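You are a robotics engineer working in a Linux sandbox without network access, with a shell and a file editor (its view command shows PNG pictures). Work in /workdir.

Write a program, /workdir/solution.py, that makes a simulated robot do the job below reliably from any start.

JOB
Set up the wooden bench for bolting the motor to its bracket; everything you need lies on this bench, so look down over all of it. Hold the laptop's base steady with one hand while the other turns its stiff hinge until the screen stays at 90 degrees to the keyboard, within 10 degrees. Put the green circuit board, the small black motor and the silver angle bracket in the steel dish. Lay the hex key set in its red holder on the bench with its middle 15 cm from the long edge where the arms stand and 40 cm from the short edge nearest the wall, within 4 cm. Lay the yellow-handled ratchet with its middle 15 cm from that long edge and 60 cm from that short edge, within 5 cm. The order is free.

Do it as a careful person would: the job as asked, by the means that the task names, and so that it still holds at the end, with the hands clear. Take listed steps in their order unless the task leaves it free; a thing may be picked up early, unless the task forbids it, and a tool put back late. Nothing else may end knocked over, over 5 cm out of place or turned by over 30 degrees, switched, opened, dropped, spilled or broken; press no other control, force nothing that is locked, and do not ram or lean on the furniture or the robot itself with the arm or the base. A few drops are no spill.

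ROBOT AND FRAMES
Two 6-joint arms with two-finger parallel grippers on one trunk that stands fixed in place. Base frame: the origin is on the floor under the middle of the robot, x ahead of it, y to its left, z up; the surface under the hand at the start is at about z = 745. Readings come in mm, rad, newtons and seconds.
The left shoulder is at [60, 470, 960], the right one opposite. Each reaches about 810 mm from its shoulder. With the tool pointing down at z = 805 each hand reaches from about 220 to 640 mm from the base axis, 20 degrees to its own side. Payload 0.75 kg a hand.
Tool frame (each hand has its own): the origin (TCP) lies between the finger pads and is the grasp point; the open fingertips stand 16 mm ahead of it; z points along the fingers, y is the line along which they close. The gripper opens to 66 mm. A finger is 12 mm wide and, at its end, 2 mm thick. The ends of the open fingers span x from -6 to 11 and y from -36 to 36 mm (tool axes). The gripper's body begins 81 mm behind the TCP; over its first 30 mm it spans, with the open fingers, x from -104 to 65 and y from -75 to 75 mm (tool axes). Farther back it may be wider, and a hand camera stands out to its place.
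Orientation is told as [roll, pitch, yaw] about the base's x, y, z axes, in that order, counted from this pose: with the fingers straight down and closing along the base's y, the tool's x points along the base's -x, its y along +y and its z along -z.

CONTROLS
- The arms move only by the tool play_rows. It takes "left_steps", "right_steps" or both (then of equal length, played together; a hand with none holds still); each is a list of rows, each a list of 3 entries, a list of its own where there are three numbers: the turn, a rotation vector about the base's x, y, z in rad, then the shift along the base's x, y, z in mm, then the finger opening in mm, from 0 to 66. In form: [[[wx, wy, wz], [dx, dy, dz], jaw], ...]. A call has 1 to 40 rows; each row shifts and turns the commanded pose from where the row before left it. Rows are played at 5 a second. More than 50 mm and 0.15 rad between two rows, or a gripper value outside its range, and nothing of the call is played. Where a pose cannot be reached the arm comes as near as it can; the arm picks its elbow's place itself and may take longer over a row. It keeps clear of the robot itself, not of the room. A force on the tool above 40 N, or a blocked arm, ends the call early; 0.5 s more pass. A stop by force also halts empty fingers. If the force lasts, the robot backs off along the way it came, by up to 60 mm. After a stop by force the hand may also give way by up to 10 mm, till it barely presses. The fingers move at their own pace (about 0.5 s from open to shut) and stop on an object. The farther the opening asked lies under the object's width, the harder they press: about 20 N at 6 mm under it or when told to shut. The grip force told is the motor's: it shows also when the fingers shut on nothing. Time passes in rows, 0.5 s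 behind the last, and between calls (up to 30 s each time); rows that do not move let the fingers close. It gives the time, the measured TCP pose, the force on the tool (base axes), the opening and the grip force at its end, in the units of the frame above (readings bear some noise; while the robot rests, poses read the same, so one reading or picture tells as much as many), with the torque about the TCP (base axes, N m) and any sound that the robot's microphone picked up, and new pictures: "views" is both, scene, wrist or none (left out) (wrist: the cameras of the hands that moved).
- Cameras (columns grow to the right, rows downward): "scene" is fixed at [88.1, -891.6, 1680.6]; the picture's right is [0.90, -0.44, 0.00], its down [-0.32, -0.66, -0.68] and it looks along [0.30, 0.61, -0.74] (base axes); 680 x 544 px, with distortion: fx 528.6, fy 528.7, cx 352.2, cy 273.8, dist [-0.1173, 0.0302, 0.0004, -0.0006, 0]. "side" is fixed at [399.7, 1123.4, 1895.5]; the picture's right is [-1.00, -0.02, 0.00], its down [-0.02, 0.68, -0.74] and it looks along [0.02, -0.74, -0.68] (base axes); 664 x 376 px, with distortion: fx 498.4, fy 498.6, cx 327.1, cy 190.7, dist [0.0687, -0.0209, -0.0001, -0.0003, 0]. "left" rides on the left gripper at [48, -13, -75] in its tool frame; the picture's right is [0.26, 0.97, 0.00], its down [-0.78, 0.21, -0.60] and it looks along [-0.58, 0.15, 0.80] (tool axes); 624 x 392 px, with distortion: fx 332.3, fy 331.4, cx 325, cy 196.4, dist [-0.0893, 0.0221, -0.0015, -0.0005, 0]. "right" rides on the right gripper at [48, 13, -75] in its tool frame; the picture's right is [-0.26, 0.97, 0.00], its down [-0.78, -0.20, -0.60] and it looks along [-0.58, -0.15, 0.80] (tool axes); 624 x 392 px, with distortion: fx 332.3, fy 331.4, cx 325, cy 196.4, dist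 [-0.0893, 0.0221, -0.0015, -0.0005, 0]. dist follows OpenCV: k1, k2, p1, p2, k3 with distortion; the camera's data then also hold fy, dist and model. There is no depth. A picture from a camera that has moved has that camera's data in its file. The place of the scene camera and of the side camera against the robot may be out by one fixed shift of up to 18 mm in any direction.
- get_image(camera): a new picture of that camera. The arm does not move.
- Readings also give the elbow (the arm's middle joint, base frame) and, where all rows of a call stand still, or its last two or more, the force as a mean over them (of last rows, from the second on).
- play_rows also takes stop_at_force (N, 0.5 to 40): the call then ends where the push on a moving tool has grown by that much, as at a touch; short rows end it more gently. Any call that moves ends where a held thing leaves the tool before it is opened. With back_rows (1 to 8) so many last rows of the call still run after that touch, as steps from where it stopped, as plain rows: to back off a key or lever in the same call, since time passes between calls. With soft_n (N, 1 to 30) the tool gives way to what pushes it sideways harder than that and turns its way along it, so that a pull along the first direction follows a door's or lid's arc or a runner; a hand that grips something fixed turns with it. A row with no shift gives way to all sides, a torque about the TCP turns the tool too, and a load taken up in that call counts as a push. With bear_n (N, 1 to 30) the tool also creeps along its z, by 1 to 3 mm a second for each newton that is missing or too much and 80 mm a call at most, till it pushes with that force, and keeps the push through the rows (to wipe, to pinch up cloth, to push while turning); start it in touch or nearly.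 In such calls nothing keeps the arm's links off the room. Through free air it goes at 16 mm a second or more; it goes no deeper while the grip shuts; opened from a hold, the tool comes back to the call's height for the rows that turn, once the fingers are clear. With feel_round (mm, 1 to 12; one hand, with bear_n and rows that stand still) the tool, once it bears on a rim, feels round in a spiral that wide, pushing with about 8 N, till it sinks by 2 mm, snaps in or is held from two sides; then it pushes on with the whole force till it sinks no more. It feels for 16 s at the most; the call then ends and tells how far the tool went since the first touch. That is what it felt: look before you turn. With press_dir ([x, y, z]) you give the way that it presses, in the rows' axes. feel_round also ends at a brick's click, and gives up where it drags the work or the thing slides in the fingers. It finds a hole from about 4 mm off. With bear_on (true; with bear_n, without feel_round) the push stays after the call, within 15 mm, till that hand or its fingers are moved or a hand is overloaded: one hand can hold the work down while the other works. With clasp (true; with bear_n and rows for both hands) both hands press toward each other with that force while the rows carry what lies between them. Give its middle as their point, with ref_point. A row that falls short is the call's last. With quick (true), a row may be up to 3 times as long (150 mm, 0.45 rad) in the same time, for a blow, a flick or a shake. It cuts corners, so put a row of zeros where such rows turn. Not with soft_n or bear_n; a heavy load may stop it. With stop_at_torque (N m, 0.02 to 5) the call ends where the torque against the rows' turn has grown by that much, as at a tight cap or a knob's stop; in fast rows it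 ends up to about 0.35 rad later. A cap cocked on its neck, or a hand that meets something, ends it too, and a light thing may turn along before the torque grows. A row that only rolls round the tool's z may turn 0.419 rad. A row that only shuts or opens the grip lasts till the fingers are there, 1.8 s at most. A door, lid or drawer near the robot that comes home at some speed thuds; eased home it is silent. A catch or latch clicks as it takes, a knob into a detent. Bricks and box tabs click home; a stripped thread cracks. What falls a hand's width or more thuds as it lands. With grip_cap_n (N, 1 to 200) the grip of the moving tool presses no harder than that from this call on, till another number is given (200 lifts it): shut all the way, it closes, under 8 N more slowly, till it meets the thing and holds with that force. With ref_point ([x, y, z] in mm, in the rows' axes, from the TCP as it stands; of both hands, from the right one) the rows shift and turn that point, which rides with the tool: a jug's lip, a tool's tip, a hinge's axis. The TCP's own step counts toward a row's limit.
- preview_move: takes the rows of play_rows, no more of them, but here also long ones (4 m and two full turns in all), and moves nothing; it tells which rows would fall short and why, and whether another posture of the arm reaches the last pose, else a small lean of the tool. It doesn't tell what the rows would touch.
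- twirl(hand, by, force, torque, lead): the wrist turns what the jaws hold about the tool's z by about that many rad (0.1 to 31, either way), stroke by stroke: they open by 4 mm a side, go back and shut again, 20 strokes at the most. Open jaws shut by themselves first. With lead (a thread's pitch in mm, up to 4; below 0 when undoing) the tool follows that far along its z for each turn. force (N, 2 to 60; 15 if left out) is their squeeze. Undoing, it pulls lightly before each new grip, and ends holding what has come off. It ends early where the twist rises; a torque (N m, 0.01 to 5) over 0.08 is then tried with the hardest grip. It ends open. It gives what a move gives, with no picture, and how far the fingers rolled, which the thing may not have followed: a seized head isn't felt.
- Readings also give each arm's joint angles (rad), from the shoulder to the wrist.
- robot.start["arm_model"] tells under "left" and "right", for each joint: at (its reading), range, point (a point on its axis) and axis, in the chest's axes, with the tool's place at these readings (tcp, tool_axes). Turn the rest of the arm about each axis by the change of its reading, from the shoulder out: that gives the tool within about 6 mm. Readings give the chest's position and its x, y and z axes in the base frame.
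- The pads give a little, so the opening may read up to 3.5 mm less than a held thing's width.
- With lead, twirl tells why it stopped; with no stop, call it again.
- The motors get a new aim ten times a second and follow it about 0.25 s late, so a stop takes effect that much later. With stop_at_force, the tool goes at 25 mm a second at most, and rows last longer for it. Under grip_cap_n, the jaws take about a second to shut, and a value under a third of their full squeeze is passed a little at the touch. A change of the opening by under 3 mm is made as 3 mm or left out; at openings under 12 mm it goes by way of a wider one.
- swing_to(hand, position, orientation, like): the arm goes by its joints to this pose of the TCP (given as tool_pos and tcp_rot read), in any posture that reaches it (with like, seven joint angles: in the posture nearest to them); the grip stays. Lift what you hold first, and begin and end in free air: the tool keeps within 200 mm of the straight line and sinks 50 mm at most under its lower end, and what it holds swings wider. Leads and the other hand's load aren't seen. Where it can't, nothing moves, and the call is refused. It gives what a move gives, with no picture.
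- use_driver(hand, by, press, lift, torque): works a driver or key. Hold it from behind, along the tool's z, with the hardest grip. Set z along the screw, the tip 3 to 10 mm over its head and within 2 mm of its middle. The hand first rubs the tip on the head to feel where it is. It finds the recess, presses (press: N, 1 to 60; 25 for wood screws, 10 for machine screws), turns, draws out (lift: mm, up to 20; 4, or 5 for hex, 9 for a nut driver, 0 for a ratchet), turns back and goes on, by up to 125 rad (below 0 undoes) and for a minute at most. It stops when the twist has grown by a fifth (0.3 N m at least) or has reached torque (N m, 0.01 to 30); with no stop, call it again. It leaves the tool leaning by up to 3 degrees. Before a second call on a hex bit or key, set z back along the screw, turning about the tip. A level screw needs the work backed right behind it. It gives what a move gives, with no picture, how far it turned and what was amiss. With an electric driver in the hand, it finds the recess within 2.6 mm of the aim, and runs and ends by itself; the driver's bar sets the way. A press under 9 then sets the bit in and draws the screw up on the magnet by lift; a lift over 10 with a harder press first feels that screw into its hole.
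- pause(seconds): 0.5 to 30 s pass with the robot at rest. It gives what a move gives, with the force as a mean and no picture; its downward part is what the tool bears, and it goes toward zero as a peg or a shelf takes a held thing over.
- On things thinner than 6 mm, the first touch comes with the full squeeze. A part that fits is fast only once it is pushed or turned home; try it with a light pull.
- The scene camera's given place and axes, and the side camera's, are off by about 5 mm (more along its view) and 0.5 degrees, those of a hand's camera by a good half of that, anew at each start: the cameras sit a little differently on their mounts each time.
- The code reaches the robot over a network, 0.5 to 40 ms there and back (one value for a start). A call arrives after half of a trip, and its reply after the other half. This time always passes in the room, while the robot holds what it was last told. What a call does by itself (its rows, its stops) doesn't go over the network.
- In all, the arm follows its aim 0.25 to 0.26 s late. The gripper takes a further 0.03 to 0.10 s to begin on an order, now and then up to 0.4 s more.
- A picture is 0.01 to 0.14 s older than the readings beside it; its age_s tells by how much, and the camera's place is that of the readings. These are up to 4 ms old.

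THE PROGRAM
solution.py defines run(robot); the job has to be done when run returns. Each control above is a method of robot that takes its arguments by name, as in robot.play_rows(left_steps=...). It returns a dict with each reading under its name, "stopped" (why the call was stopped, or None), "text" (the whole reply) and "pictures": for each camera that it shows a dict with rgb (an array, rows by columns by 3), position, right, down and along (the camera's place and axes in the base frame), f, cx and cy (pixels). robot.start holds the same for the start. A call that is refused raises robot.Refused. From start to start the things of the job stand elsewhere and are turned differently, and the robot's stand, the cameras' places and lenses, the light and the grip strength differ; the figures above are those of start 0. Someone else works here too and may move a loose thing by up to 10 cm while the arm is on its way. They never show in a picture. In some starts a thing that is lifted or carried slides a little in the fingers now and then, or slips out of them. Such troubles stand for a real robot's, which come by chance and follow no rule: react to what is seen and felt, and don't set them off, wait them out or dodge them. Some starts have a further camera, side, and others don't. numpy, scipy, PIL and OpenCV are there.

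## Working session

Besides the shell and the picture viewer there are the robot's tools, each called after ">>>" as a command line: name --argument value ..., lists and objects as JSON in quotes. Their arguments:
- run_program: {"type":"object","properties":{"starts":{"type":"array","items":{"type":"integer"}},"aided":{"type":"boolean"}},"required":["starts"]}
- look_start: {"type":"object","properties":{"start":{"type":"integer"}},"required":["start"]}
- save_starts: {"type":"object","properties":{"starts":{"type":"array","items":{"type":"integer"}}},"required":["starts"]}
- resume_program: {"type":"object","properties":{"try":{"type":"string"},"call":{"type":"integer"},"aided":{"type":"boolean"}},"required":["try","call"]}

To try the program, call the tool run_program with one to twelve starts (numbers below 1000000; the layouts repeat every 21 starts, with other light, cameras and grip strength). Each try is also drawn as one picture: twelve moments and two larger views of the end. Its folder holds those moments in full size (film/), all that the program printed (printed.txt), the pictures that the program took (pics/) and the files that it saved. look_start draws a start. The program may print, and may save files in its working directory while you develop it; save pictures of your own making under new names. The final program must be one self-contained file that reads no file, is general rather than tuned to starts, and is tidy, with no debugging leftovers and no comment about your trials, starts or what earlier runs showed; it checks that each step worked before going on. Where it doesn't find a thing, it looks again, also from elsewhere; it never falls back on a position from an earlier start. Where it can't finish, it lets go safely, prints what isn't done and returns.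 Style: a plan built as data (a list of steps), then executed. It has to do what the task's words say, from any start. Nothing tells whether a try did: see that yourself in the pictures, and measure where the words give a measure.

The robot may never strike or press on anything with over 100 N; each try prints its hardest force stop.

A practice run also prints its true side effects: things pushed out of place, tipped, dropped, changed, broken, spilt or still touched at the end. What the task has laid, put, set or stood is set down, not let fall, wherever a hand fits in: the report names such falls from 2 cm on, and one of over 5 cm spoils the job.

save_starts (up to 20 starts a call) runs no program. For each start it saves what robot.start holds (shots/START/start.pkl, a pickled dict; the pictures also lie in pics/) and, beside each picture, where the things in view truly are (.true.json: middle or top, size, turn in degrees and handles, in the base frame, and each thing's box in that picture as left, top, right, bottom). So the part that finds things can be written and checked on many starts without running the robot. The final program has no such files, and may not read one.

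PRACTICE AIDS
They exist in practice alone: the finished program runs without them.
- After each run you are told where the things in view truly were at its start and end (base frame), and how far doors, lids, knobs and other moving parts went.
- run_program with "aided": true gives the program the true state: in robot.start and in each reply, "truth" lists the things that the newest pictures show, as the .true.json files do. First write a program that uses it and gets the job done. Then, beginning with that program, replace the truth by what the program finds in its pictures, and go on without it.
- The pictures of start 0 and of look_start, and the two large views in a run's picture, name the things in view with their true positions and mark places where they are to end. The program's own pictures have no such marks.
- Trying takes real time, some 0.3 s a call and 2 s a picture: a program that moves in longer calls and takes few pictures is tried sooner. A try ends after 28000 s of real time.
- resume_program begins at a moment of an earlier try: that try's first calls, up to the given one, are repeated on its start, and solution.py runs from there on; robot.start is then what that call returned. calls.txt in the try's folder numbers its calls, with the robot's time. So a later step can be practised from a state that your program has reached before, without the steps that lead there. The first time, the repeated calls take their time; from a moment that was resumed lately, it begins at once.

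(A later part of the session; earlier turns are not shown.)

```bash
cd /workdir; cat src/f_moves.py src/g_world.py
```

```text
# ------------------------------------------------------------------ planning to move a thing

LOOK = np.array([28.0, 0.0, -85.0])     # tool axes: from here the hand's camera sees the grasp point
HOVER = np.array([0.0, 0.0, -38.0])

Grasp = namedtuple("Grasp", "pos rot width merit")


def grasps(shape):
    """All ways to take a thing, as arrays in its own axes."""
    which, flip, lean, roll = grid(range(len(shape.grips)), (0, np.pi),
                                   rad([0, 14, -14, 27, -27, 40, -40]), rad([0, 12, -12, 24, -24])).T
    point, closing, width, tips = (np.array(entry)[which.astype(int)] for entry in zip(*shape.grips))
    rot = about(2, rad(closing - 90) + flip) @ about(1, lean) @ about(0, roll) @ TOOL_DOWN
    lowest = (rot[:, 2, ::2] @ FINGER[:, :3:2].T - FINGER[:, 3]).min(1) - np.abs(roll) * width / 2
    slide = (tips - lowest - point[:, 2]) / rot[:, 2, 2]
    return Grasp(point + slide[:, None] * rot[..., 2], rot, width, -14 * lean ** 2 - 120 * np.abs(roll))


def tool_at(pose, grasp):
    origin, axes = frame(pose)
    return origin + rotate(axes, grasp.pos), axes @ grasp.rot


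def raised(pose):
    """How far a thing is lifted from this pose; out of the dish it is more."""
    return np.where(on_dish(pose), 62.0, 42.0)


def opening(width, taking):
    return min(OPEN, width + (26 if taking else 9))


def comfort(gap):
    """Merit of a clearance: it rises fast at first, and a touch rules a choice out."""
    return np.where(gap > 0, -45 * np.exp(-gap.clip(0) / 9), -np.inf)


def rate(arm, shape, poses, solids, taking, wanted=0.0):
    """Merit of each grasp (columns) for taking a thing at, or putting it to, each pose (rows)."""
    ways = grasps(shape)
    merit = wanted + ways.merit / 2 + np.zeros((len(poses), 1))
    rows, columns = np.nonzero(np.isfinite(merit))
    pos, rot = tool_at(poses[rows], Grasp(*(entry[columns] for entry in ways)))
    stations = [pos, pos + UP * raised(poses[rows, None]), pos + rot @ HOVER, pos + rot @ LOOK]
    joints, slack = arm.solve(np.stack(stations, 1), rot[:, None])
    slack = slack.min(1)
    ok = slack > 0
    merit[rows, columns] += np.where(ok, -14 * np.exp(-slack.clip(0) / 12), -np.inf)
    if solids and ok.any():
        middles, radii = arm.balls(joints[ok], opening(ways.width.max(), taking))
        above = (middles[..., 2] - radii)[..., FINGER_BALLS:].min((1, 2)) - BENCH_Z
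        gap = (distance(middles, solids, 90) - radii).min((1, 2))
        merit[rows[ok], columns[ok]] += comfort(np.minimum(gap, above))
    return merit


def room_for(shape, poses, bench, solids, wanted):
    """Merit of bench poses by their distance from other things and from the bench's edges."""
    origin, axes = frame(poses)
    points = origin[:, None] + Thing(shape).points(25) @ inverse(axes)
    middle, edges = frame(bench.pose)
    inside = (BENCH_HALF - np.abs((points - middle) @ edges)[..., :2]).min(2)
    return comfort((np.minimum(distance(points, solids), 3 * inside).min(1) - 6) * 20 / wanted)


def bench_poses(spots, turns):
    spot, yaw = grid(range(len(spots)), np.arange(turns) * 2 * np.pi / turns).T
    return np.c_[spots[spot.astype(int)], 0 * yaw, yaw, 0 * yaw]


def packed(shape, middle, board):
    """Poses in the dish: the motor beside the board, the bracket on the board's heat sink."""
    origin, axes = frame(board)
    aside = (np.r_[middle, 0] - origin) @ axes[:, 1]
    side, yaws = np.copysign(1, aside), np.arange(4) * np.pi / 2
    if shape is MOTOR:
        spots = np.tile([-1.5, side * np.clip(abs(aside) + 28, 35, 44), 0], (4, 1))
    else:
        spots = [-3, -6 * side, HEAT_SINK_TOP] - about(2, yaws) @ BRACKET_BALANCE
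    return np.c_[board[:3] + spots @ axes.T, board[YAW] + yaws, 0 * yaws]


def plan_move(arms, thing, places, place_merit, bench, solids):
    """Hand, grasp and place for taking a thing to one of the places, or else to where a hand can."""
    def best(merits, poses):
        side, row, column = np.unravel_index(np.argmax(merits), merits.shape)
        return arms[side], Grasp(*(entry[column] for entry in grasps(shape))), poses[row]

    def rates(poses, taking, wanted, solids=solids):
        return np.array([rate(arm, shape, poses, solids, taking, one) for arm, one in zip(arms, wanted)])

    def relays(spots, solids):
        first, second = (rates(spots, taking, np.where(far_end > far_end.max() - 14, far_end, -np.inf), solids)
                         for taking, far_end in ((False, take), (True, put.max(1))))
        return first + second.max((0, 2))[:, None]

    shape = thing.shape
    take = rates(thing.pose[None], True, (0, 0))
    put = rates(places, False, [place_merit[:, None]] * 2)
    direct = take + put
    if direct.max() < take.max() + put.max() - 22:
        spots = bench_poses(grid(np.arange(240, 441, 25), np.arange(-125, 126, 25)), 12)
        room = room_for(shape, spots, bench, solids, 60)
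        chosen = best_first(room + relays(spots, []).max((0, 2)), 24)
        relay = relays(spots[chosen], solids) + room[chosen, None]
        if relay.max(initial=-np.inf) - 20 > direct.max():
            return best(relay, spots[chosen])
    if not np.isfinite(direct.max()):
        raise Trouble(f"no way to reach the {shape.name} and its place")
    return best(direct, places)


# ------------------------------------------------------------------ what the robot knows of the bench

LOOSE = (DISH, HEX_KEYS, BOARD, RATCHET, MOTOR, BRACKET)
CONVINCING = (0.42, 0.32, 0.2)      # the merit a picture must give a find, in each round of looking
UNEXPLORED = solid((180, -1500, 0), (1500, 1500, 1015))


def spread(radians, mm):
    """Spreads for the pose of a camera."""
    return np.repeat([radians, mm], 3)


class Workplace:
    """The two hands, and the things as the pictures have last shown them."""

    def __init__(self, robot):
        self.robot = robot
        readings = dict(robot.start)
        self.hands = [Hand(robot, side, readings) for side in ("left", "right")]
        self.things = {PLATFORM.name: Thing(PLATFORM)}
        self.contents = {}      # what lies in the dish, with poses counted from its middle
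        self.mounts = {}        # of the fixed cameras
        self.lost = {}          # where things were that have to be looked for again
        self.blanks = []        # close pictures that did not show what they should have
        self.belief = Belief({})
        for hand in self.hands:
            self.belief.admit(hand.fault, hand.fault_covariance())
        self.sights = {hand: self.hand_view(hand, robot.start) for hand in self.hands}

    def __getitem__(self, shape):
        return self.things[shape.name]

    def __contains__(self, shape):
        return shape.name in self.things or shape.name in self.contents

    def note(self, thing, mm=5.0):
        self.forget(thing.shape)
        self.lost.pop(thing.shape.name, None)
        if on_dish(thing.pose):
            self.contents[thing.shape.name] = Thing(thing.shape, thing.pose - self.dish_place)
        else:
            self.things[thing.shape.name] = thing
            self.belief.admit(thing, np.diag(leeway(thing.shape, mm) ** 2))

    def forget(self, shape):
        self.belief.drop(self.things.pop(shape.name, None))

    def lose(self, shape, place):
        self.forget(shape)
        self.lost[shape.name] = place[:2]

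    @property
    def dish_place(self):
        return self[DISH].pose * [1, 1, 0, 0, 0]

    def in_dish(self, name):
        return Thing(self.contents[name].shape, self.contents[name].pose + self.dish_place)

    def known(self, *without):
        names = [shape.name for shape in without]
        return [thing for name, thing in self.things.items() if name not in names]

    def solids(self, *without):
        things = self.known(*without) + [self.in_dish(name) for name in self.contents if DISH in self]
        return [one for thing in things for one in thing.solids()] + [UNEXPLORED] * (LAPTOP not in self)

    def other(self, hand):
        return self.hands[hand is self.hands[0]]

    def obstacles(self, hand):
        other = self.other(hand)
        return self.solids() + other.as_solids(other.joints, other.width)

    def park(self, *hands):
        for hand in hands or self.hands:
            if np.abs(hand.joints - PARKED).max() > 0.1:
                hand.travel(PARKED, self.obstacles(hand))

    # ---- pictures

    def covered(self, view):
        for hand in self.hands:
            middles, radii = hand.balls(hand.joints, hand.width)
            load = slice(FINGER_BALLS, FINGER_BALLS + len(hand.load))
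            view.cover(middles, radii + 6 * (view.fault is None))
            view.cover(middles[load], radii[load], joined=True)
        return view

    def hand_view(self, hand, reply=None):
        """A picture of the hand's camera, whose place on the hand is set right by the fingers."""
        view = View((reply or self.robot.get_image(camera=hand.side))["pictures"][hand.side], hand.mount, hand)
        if hand.width > OPEN - 1 and hand.mount_merit.max() < 7:
            hand.mount_merit += finger_contrast(view)
            hand.mount.pose[3:] = MOUNT_SHIFTS[hand.mount_merit.argmax()]
        self.belief.loosen(hand.fault, FAULT_DRIFT)
        for thing in self.known(PLATFORM, BENCH, LAPTOP):
            self.belief.loosen(thing, leeway(thing.shape, 0.6))
        return self.covered(view)

    def fixed_view(self, name):
        """A picture of a fixed camera, whose place is set right by the robot's own platform."""
        mount, platform = self.mounts.get(name, Error(6)), [self[PLATFORM]]
        view = self.covered(View(self.robot.get_image(camera=name)["pictures"][name], mount))
        if name not in self.mounts:
            Belief({mount: spread(0.01, 0)}).align([view], platform, platform)
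            Belief({mount: spread(0.008, 10)}).fit([view], platform, platform, (8, 6, 4, 3))
            self.mounts[name] = mount
            self.belief.admit(mount, np.diag(spread(0.004, 4) ** 2))
        self.belief.loosen(mount, spread(0.0005, 0.5))
        return view

    def fixed_views(self):
        return [self.fixed_view(name) for name in ("scene", "side") if name in self.robot.start["pictures"]]

    def calibrate(self, hand):
        """Learns from the hand's picture of known things how its readings are out; None if not."""
        view, known = self.hand_view(hand), self.known()
        self.belief.align([view], known, known)
        return view if self.belief.fit([view], known, known, (12, 9, 7, 5, 4, 3), 0.3) else None

    def overview(self, hand, spots, wanted):
        """Takes the hand to where its camera sees most of the wanted spots."""
        out, toward, high, spin = grid((200, 280, 360, 440), hand.sign * rad(range(-15, 91, 15)),
                                       (1010, 1090), rad(range(-160, 161, 20))).T
        pos = hand.shoulder * [1, 1, 0] + np.c_[out * np.cos(toward), out * np.sin(toward), high]
        rot = leaning(0 * out, toward, spin)
        joints, slack = hand.solve(pos, rot)
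        free = np.flatnonzero((slack > 5) & (hand.clearance(joints, OPEN, self.obstacles(hand)) > 45))
        if not len(free):
            raise Trouble(f"no place for the {hand.side} hand to look from")
        sight = self.sights[hand]
        origin, axes = sight.carrier()
        eyes = pos + rot @ sight.eye
        worth = np.array([sight.shows(sight.project(origin + (spots - pos[i]) @ rot[i] @ axes.T))
                          * (self[LAPTOP].met(spots, eyes[i]).min(0) > 1)
                          * ((eyes[i, 2] - BENCH_Z) / length(spots - eyes[i])).clip(max=0.8) ** 2 for i in free])
        best = (worth @ wanted).argmax()
        wanted *= 1 - 1.2 * worth[best]
        hand.jaw = OPEN
        hand.travel(joints[free[best]], self.obstacles(hand))

    # ---- finding things

    def find_furniture(self, views):
        """Finds the bench and the laptop."""
        rim = self[PLATFORM].points(6) + BENCH_Z * UP
        for view in views:
            view.cover(rim, np.full(len(rim), 8))
        for shape, reach in ((BENCH, (200, 350)), (LAPTOP, (350, 520))):
            middle = self[BENCH].pose[:3] if shape is LAPTOP else (540, 0, 0)
            fit, thing = locate(views, shape, middle, reach, self.known(shape))[0]
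            if fit < 0.1:
                raise Trouble(f"the {shape.name} is not to be seen")
            self.note(thing, 10)
            self.belief.fit(views, [thing], self.known(), (6, 5, 4, 3))
            self.belief.loosen(thing, leeway(shape, 3) * [1, 1, 0, 0.2, 0.3])

    def find_loose(self, views, shapes, least):
        """Finds these things on the bench; the motor and the bracket can pass for each other."""
        def rated(fit, thing, known):
            Belief({thing: leeway(thing.shape, 6)}).fit(views, [thing], known + [thing], (4, 3))
            return credit(views, fit, thing, known), thing

        def find(order, known):
            finds = []
            for shape in order:
                matches = locate(views, shape, self[BENCH].pose[:3] - [50, 0, 0], (330, 560), known)
                merit, thing = max((rated(*match, known) for match in matches), key=itemgetter(0))
                if merit > least * max(2, len(outlines(views, [thing], known + [thing]))):
                    finds.append((merit, thing))
                    known = known + [thing]
            return finds

        alike = [shape for shape in shapes if shape is MOTOR or shape is BRACKET]
        for _, thing in find(shapes[:len(shapes) - len(alike)], self.known()):
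            self.note(thing)
        orders = [find(order, self.known()) for order in permutations(alike)]
        for _, thing in max(orders, key=lambda finds: sum(merit for merit, _ in finds)):
            self.note(thing)

    def missing(self, shapes):
        return [shape for shape in shapes if shape not in self]

    def survey(self):
        """Looks over the bench from more and more places till everything is found."""
        self.park()
        views = self.fixed_views() + self.blanks
        if LAPTOP not in self:
            self.find_furniture(views)
        middle, axes = frame(self[BENCH].pose)
        spots = middle + grid(range(-305, 306, 30), range(-505, 506, 30), [10]) @ axes.T
        wanted = 1.0 * (np.min([length(spots - hand.shoulder) for hand in self.hands], 0) < 780)
        for place in self.lost.values():
            wanted[length(spots[:, :2] - place) < 110] *= 12
        for least in CONVINCING:
            for hand in self.hands:
                self.park(self.other(hand))
                for _ in range(3):
                    self.overview(hand, spots, wanted)
                    if view := self.calibrate(hand):
                        views.append(view)
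                        break
            self.find_loose(views, self.missing(LOOSE), least)
            if not self.missing(LOOSE):
                return

    def need(self, *shapes):
        """Makes sure that the places of these things are known."""
        if self.missing(shapes + LOOSE):
            self.survey()
        for shape in self.missing(shapes):
            raise Trouble(f"the {shape.name} is not to be seen")

    def correct(self, views, found, others):
        """Settles a thing where it has been found again, and with it the cameras and the others."""
        thing = self[found.shape]
        off = found.pose - thing.pose
        off[YAW] = wrap(off[YAW], rad(thing.shape.period))
        self.belief.loosen(thing, 0.7 * np.abs(off))
        thing.pose = thing.pose + off
        self.belief.fit(views, others + [thing], self.known(), (9, 7, 5, 4, 3))

    def inspect(self, hand, shape):
        """Finds a thing afresh in the hand's own picture, and so relative to the fingers."""
        view = self.hand_view(hand)
        self.belief.align([view], self.known(), self.known())
        merit, found = recognise(view, self[shape], 115, self.known(shape))
        if merit < (0.2 if shape is DISH else 0.5):
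            self.belief.revert()
            self.lose(shape, self[shape].pose)
            self.blanks.append(view)
            raise Trouble(f"the {shape.name} is not where it was")
        self.correct([view], found, self.known(shape))
        return view

    def measure(self, shape):
        """Finds a thing afresh near its last place with the fixed cameras; returns its pose."""
        views = self.fixed_views()
        fit, found = locate(views, shape, self[shape].pose[:3], 120, self.known(shape))[0]
        if fit > 0.25:
            self.correct(views, found, [])
        return self[shape].pose
```

```bash
cd /workdir; cat src/h_skills.py src/i_plan.py; cat dev/diag.py dev/sh.py; cat dev/build.sh; cat solution.py
```

```text
# ------------------------------------------------------------------ turning the screen

def shifted(pose, other, mm, degrees):
    return length(pose[:2] - other[:2]) > mm or abs(wrap(pose[YAW] - other[YAW])) > rad(degrees)


def carried(point, pose, new_pose):
    """Where a point of a thing lies when the thing has this new pose."""
    (origin, axes), (new_origin, new_axes) = frame(pose), frame(new_pose)
    return new_origin + new_axes @ axes.T @ (point - origin)


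def screen_is_upright(work):
    return LAPTOP in work and abs(work[LAPTOP].pose[LID] - UPRIGHT) < rad(7)


def turn_screen(work):
    """One hand presses on the palm rest while the other pushes the lid near its top edge."""
    work.need(LAPTOP)
    laptop = work[LAPTOP].pose
    holder, pos, rot, pusher, spot, push_rot, face = plan_lid(work.hands, laptop, work.solids(LAPTOP, BENCH))

    def contact(*angles):
        return lid_contact(pusher, work[LAPTOP].pose, np.array(angles), spot, push_rot, face)[0]

    work.park(pusher)
    holder.jaw = pusher.jaw = SHUT
    holder.go(pos + 50 * UP, rot, work.obstacles(holder))
    if shifted(work.measure(LAPTOP), laptop, 14, 4):
        raise Trouble("the laptop is not where it was")
    work.calibrate(holder)
    pos = carried(pos, laptop, work[LAPTOP].pose)
    holder.approach(pos, rot, np.outer([28, 8], UP))
    holder.rest(10, bear_n=10, press_dir=[0, 0, -1], bear_on=True)
    if length(holder.pose[0] - pos) > 22:
        raise Trouble("the hand has not come to rest on the laptop's base")
    pusher.go(contact(laptop[LID] + face * 0.16)[0], push_rot, work.obstacles(pusher))
    work.calibrate(pusher)
    angle, miss = laptop[LID], np.zeros(3)
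    for _ in range(3):
        path, _ = pusher.solve(contact(*np.linspace(angle, UPRIGHT, 8)) + miss, push_rot)
        pusher.trace(path, 8, pressing=True)
        angle = work.measure(LAPTOP)[LID]
        miss = pusher.pose[0] - contact(angle)[0]
        if face * (angle - UPRIGHT) < rad(4.5) or length(miss) > 45:
            break
    pusher.settle(contact(UPRIGHT + face * 0.25)[0], push_rot, 12)
    work.park(pusher)
    holder.settle(pos + 50 * UP, rot, 12)
    work.park(holder)
    work.measure(LAPTOP)


# ------------------------------------------------------------------ moving things

def take(work, shape, hand, grasp):
    """Looks closely, grips and lifts; returns the grasp as it came out."""
    def look():
        work.inspect(hand, shape)
        if shifted(work[shape].pose, planned, 22, 14):
            raise Trouble(f"the {shape.name} lies otherwise than planned")
        return tool_at(work[shape].pose, grasp)

    planned = work[shape].pose
    work.park(work.other(hand))
    hand.jaw = OPEN
    pos, rot = tool_at(planned, grasp)
    hand.go(pos + rot @ LOOK, rot, work.obstacles(hand))
    pos, rot = look()
    hand.jaw = opening(grasp.width, True)
    hand.line(pos + rot @ HOVER * 1.15, rot)
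    pos, rot = look()
    hand.approach(pos, rot, np.outer([0.55, 0.2, 0], rot @ HOVER))
    hand.grip(SHUT)
    if not -5 < hand.width - grasp.width < 5 or hand.width < 0.6:
        raise Trouble(f"the fingers have missed the {shape.name}: they are {hand.width:.0f} mm apart")
    thing = work[shape]
    (pos, rot), (origin, axes) = hand.pose, frame(thing.pose)
    points = origin + thing.points(20) @ axes.T
    hand.load, hand.held = np.c_[(points - pos) @ rot, np.full(len(points), 3)], hand.width
    work.lose(shape, pos)
    work.blanks.clear()
    hand.settle(pos + UP * raised(thing.pose), rot, 12)
    return grasp._replace(pos=(pos - origin) @ axes)


def find_dish(work, hand, grasp, place):
    """Looks at the dish past the load, and follows it if it has been moved; returns the place."""
    for _ in range(3):
        before = work.dish_place
        work.inspect(hand, DISH)
        place = place + work.dish_place - before
        if length(work.dish_place - before) < 15:
            return place
        pos, rot = tool_at(place, grasp)
        hand.go(pos + UP * raised(place), rot, work.obstacles(hand))
    raise Trouble("the dish does not stay in one place")


def put(work, shape, hand, grasp, place):
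    """Carries the held thing to its place, sets it down there and looks at it."""
    pos, rot = tool_at(place, grasp)
    hand.go(pos + UP * raised(place), rot, work.obstacles(hand))
    if on_dish(place):
        place = find_dish(work, hand, grasp, place)
        pos, rot = tool_at(place, grasp)
    hand.approach(pos, rot, np.outer([0.6, 0.25], UP * raised(place)))
    hand.lower(pos, rot)
    if not on_dish(place) and hand.pose[0][2] > pos[2] + 13:
        raise Trouble(f"something lies where the {shape.name} is to go")
    hand.load = NO_LOAD
    hand.grip(opening(grasp.width, False))
    work.note(Thing(shape, place))
    hand.settle(hand.pose[0] + rot @ HOVER, rot, 15)
    hand.line(pos + rot @ LOOK, rot)
    hand.grip(OPEN)
    view = work.inspect(hand, DISH if on_dish(place) else shape)
    if shape is BOARD and on_dish(place):
        work.note(recognise(view, work.in_dish(BOARD.name), 30, [])[1])


def move_thing(work, shape, places, merit):
    """Takes a thing to the best of these places, or one leg of the way; else puts it back."""
    thing = work[shape]
    try:
        hand, grasp, place = plan_move(work.hands, thing, places, merit, work[BENCH], work.solids(shape, BENCH))
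    except Trouble:
        work.lose(shape, thing.pose)
        raise
    grasp = take(work, shape, hand, grasp)
    try:
        put(work, shape, hand, grasp, place)
    except Slipped:
        work.lose(shape, hand.pose[0])
        if on_dish(place) and DISH in work and length(hand.pose[0][:2] - work.dish_place[:2]) < 55:
            work.note(Thing(shape, place))
        raise
    except Trouble:
        if len(hand.load):
            put(work, shape, hand, grasp, thing.pose)
        raise


def is_in_dish(work, shape):
    return shape.name in work.contents


def put_in_dish(work, shape):
    work.need(shape, DISH)
    middle = work[DISH].pose[:2]
    yaws = np.arange(24) * np.pi / 12
    boards = np.c_[about(2, yaws) @ [0, -16, DISH_FLOOR[1]] + np.r_[middle, 0], yaws, 0 * yaws]
    boards = np.vstack([boards, boards + np.pi * np.eye(5)[YAW]])
    if shape is BOARD:
        solids = work.solids(BENCH, BOARD, BRACKET, MOTOR)
        merit = [max(-60, *(rate(hand, MOTOR, packed(MOTOR, middle, board)[:2], solids, False).max()
                            for hand in work.hands)) for board in boards[:24]]
        move_thing(work, shape, boards, np.tile(merit, 2))
    else:
        places = packed(shape, middle, work.in_dish(BOARD.name).pose if is_in_dish(work, BOARD) else boards[0])
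        move_thing(work, shape, places, np.zeros(len(places)))


def bench_spot(work, from_long_edge, from_short_edge):
    """A place measured from the edge where the arms stand and from the wall's end of the bench."""
    middle, axes = frame(work[BENCH].pose)
    return (middle + axes @ [from_long_edge - BENCH_HALF[0], BENCH_HALF[1] - from_short_edge, 0])[:2]


def is_laid(work, shape, spot, within):
    return shape in work and length(work[shape].pose[:2] - bench_spot(work, *spot)) < 0.6 * within


def lay(work, shape, spot, within):
    work.need(shape)
    goal = bench_spot(work, *spot)
    places = bench_poses(goal + grid(*[np.array([0, -0.25, 0.25]) * within] * 2), 24)
    room = room_for(shape, places, work[BENCH], work.solids(shape, BENCH), 30)
    move_thing(work, shape, places, room - 0.7 * length(places[:, :2] - goal))


def back_off(work):
    """After trouble: sets down what is held, lets go, and draws back from whatever is near."""
    for hand in work.hands:
        pos, rot = hand.pose
        holding = len(hand.load) > 0
        if holding:
            with suppress(Trouble):
                hand.lower(pos - UP * (pos[2] + (hand.load[:, :3] @ rot[2]).min() - BENCH_Z), rot)
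        hand.load = NO_LOAD
        if holding or hand.clearance(hand.joints, hand.width, work.solids()) < 20:
            with suppress(Trouble):
                hand.grip(min(OPEN, hand.width + 12))
                hand.settle(hand.pose[0] + rot @ HOVER, rot, 12)


def review(work):
    """Takes the hands away and measures once more what has been set up."""
    work.park()
    for shape in (LAPTOP, HEX_KEYS, RATCHET):
        if shape in work:
            work.measure(shape)


# ------------------------------------------------------------------ the job

Step = namedtuple("Step", "text action check details")

PLAN = [
    Step("turn the laptop's screen to 90 degrees", turn_screen, screen_is_upright, {}),
    Step("put the circuit board in the dish", put_in_dish, is_in_dish, dict(shape=BOARD)),
    Step("put the motor in the dish", put_in_dish, is_in_dish, dict(shape=MOTOR)),
    Step("put the angle bracket in the dish", put_in_dish, is_in_dish, dict(shape=BRACKET)),
    Step("lay the hex key set at its place", lay, is_laid, dict(shape=HEX_KEYS, spot=(150, 400), within=40)),
    Step("lay the ratchet at its place", lay, is_laid, dict(shape=RATCHET, spot=(150, 600), within=50)),
]
TRIES = 8


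def carry_out(work, step):
    for _ in range(TRIES):
        if step.check(work, **step.details):
            return
        try:
            step.action(work, **step.details)
        except Trouble as trouble:
            print(f"{step.text}: {trouble}")
            back_off(work)


def run(robot):
    work = Workplace(robot)
    for _ in range(3):
        for step in PLAN:
            carry_out(work, step)
        with suppress(Trouble):
            review(work)
        undone = [step for step in PLAN if not step.check(work, **step.details)]
        if not undone:
            return
    for step in undone:
        print(f"NOT DONE: {step.text}")
"""Dev wrapper: runs main with diagnostics against the truth (the program itself never sees it)."""
from tr import *
import main, time, functools, copy, copyreg, truth as _t
KEY={sh.name:k for k,sh in SH.items()}
def byname(n): return {s.name:s for s in [*SH.values(),PLATFORM]}[n]
copyreg.pickle(Shape,lambda s:(byname,(s.name,)))
S=dict(T={},raw={},t0=time.time(),rd={},fit=0,pics=[],depth=0); LOG=[]; CALLS=[]
class Spy:
    def __init__(s,r): s.r=r; s.Refused=r.Refused; s.start=r.start; s.eat(r.start); s.n=0
    def eat(s,d):
        if d.get('truth'):
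            for t in d['truth']: S['raw'][t['name']]=t
            S['T'].update(tothings(_t.poses(S['raw'])))
        if 'time' in d: S['rd']=d
    def __getattr__(s,n):
        def f(**k):
            d=getattr(s.r,n)(**k); s.eat(d); s.n+=1
            CALLS.append((n,k,{a:b for a,b in d.items() if a not in('pictures','truth')}))
            if n=='get_image': S['pics'].append(d['pictures'])
            if d.get('stopped'): P('   STOP',str(d['stopped'])[:110])
            if 'sound' in d.get('text',''): P('   SOUND',[l[:100] for l in d['text'].split('\n') if 'sound' in l])
            return d
        return f
OUT=[]
def P(*a):
    OUT.append(' '.join(map(str,[f"[{S['spy'].n if 'spy' in S else 0} {S['rd'].get('time',0):.0f}s]",*a])))
    if S.get('echo'): print(OUT[-1],flush=True)
def err(t):
    k=KEY.get(t.shape.name)
    if k not in S['T']: return f'{k and k[:3]}@{t.pose[0]:.0f},{t.pose[1]:.0f},{np.degrees(t.pose[3]):.0f}'+(f',lid{np.degrees(t.pose[4]):.0f}' if k=='laptop' else '')
    d=t.pose-S['T'][k].pose; a=np.degrees(wrap(d[3],rad(t.shape.period))) if k!='dish' else 0
    return f"{k[:3]}:{d[0]:.0f},{d[1]:.0f},{a:.0f}°"+(f",lid{np.degrees(t.pose[4]):.0f}/{np.degrees(S['T'][k].pose[4]):.0f}" if k=='laptop' else '')+('!!' if length(d[:2])>20 or abs(a)>20 else '')
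def raw(shape):
    t=S['raw'].get(_t.NAMES[KEY[shape.name]]); return t and (t['centre'],t['yaw'],t['tilt'],t['foot_top_z'])
def flt(h): return f"J{np.degrees(h.fault.pose[:6])} B{h.fault.pose[6:].round()}"
def snapshot(w):
    c=copy.copy(w); c.robot=None; c.sights=None
    memo={id(h.robot):None for h in w.hands}; memo[id(w.hands[0].readings)]={k:v for k,v in w.hands[0].readings.items() if k not in('pictures','truth','text')}
    hs=[]
    for h in w.hands: g=copy.copy(h); g.robot=None; hs.append(g)
    c.hands=hs
    return copy.deepcopy(c,memo)
def wrapm(o,n,after,log=False):
    f=getattr(o,n)
    @functools.wraps(f)
    def g(*a,**k):
        if log:
            e=dict(call=n,work=snapshot(a[0]),args=[x.side if isinstance(x,Hand) else x for x in a[1:] if not isinstance(x,list)]); k0=len(S['pics'])
        try: r=f(*a,**k)
        finally:
            if log: e.update(pics=S['pics'][k0:],n=S['spy'].n,truth={k:t.pose.copy() for k,t in S['T'].items()},after=snapshot(a[0])); LOG.append(e)
        after(r,*a,**k); return r
    setattr(o,n,g)
W=main.Workplace
def install(verbose):
    wrapm(W,'fixed_views',lambda *a:0,True)
    wrapm(W,'find_furniture',lambda r,w,v:P('furniture',len(v),err(w[BENCH]),err(w[LAPTOP])))
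    wrapm(W,'find_loose',lambda r,w,v,sh,l:P('loose',len(v),*[err(w[s]) if s in w else s.name+':none' for s in sh]))
    wrapm(W,'measure',lambda r,w,s:P(' measure',err(w[s])),True)
    wrapm(main,'recognise',lambda r,v,e,re,k:S.update(fit=r[0]))
    wrapm(W,'inspect',lambda r,w,h,s:P('  inspect',h.side[0],err(w[s]),f"m {S['fit']:.2f} s {sharpness([r],[w[s]],w.known()):.2f}",flt(h) if verbose>1 else ''),True)
    wrapm(W,'calibrate',lambda r,w,h,*a:P('  calibrate',h.side[0],f'{sharpness([r],w.known(),w.known()):.2f}' if r else 'FAILED',flt(h),h.mount.pose[3:],err(w[BENCH]),err(w[LAPTOP])),True)
    wrapm(main,'plan_move',lambda m,*a:P('move',a[1].shape.name,m[0].side,'final' if (a[2]==m[2]).all(1).any() else 'relay',f'lean {np.degrees(np.arccos(-m[1].rot[2,2])):.0f} roll {np.degrees(m[1].rot[2,1]):.0f}',m[2][:3].round(),round(np.degrees(m[2][3]))))
    wrapm(main,'plan_lid',lambda m,*a:P('lid holder',m[0].side,m[1].round(),f'lean {np.degrees(np.arccos(-m[2][2,2])):.0f} spot',m[4],f'lean {np.degrees(np.arccos(-m[5][2,2])):.0f}'))
    wrapm(main,'take',lambda r,w,s,h,g:P(' took',f'w {h.width:.1f} off',r.pos-g.pos))
    wrapm(main,'put',lambda r,w,s,h,g,p:P(' put',raw(s)))
    if verbose>2:
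        wrapm(Hand,'line',lambda r,h,pos,*a,**k:P('    line',h.side[0],'miss',h.pose[0]-pos,'F',h.reading('force')))
        wrapm(Hand,'grip',lambda r,h,j:P('    grip',j,h.width,h.pose[0]))
    def pr(*a): P('!!',*a); print(OUT[-1][:170])
    main.print=pr
def run(robot,verbose=1):
    S['spy']=Spy(robot)
    if robot.start.get('truth'):
        for k,t in true(which(robot)).items(): S['T'].setdefault(k,t)
    install(verbose)
    try: main.run(S['spy'])
    finally:
        P('end; cpu',round(time.process_time()),'wall',round(time.time()-S['t0'])); print(OUT[-1])
        open('log.txt','w').write('\n'.join(OUT)+'\n')
        pickle.dump((LOG,CALLS,robot.start),open('log.pkl','wb'))
"""sh.py RUN n n ... : draws the views logged at these call counts with the state that followed (b: before)"""
from diag import *
import diag
class Fake:
    def __init__(s,pics,start): s.pics=list(pics); s.start=start
    def get_image(s,camera): return {'pictures':s.pics.pop(0)}
def loadrun(run): return pickle.load(open(f'/workdir/runs/{run}/log.pkl','rb'))
def revive(e,start,which='work'):
    w=copy.deepcopy(e[which]); w.robot=Fake(e['pics'],start); S['T']={k:Thing(SH.get(k,PLATFORM),p) for k,p in e['truth'].items()}
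    return w,[{h.side:h for h in w.hands}.get(a,a) if isinstance(a,str) else a for a in e['args']]
def views(e,w):
    H={h.side:h for h in w.hands}
    return [w.covered(View(p,H[c].mount,H[c]) if c in H else View(p,w.mounts[c])) for d in e['pics'] for c,p in d.items()]
if __name__=='__main__':
    ims=[];lab=[]
    for a in sys.argv[1:]:
        if '_' in a: L,C,st=loadrun(a); continue
        es=[e for e in L if e['n']==int(a.rstrip('bt'))]; e=es[-1]
        w,_=revive(e,st,'work' if a[-1]=='b' else 'after')
        for v in views(e,w): ims.append(draw(v,list(S['T'].values()) if a[-1]=='t' else w.known(),2)); lab.append(a)
    mont(ims,3 if len(ims)>4 else 2,'/workdir/dev/m.png',624,lab)
#!/bin/sh
cd /workdir; cat src/[a-z]_*.py > dev/main.py
import sys; sys.path.insert(0,'/workdir/dev')
import diag
def run(robot): diag.run(robot,2)
```

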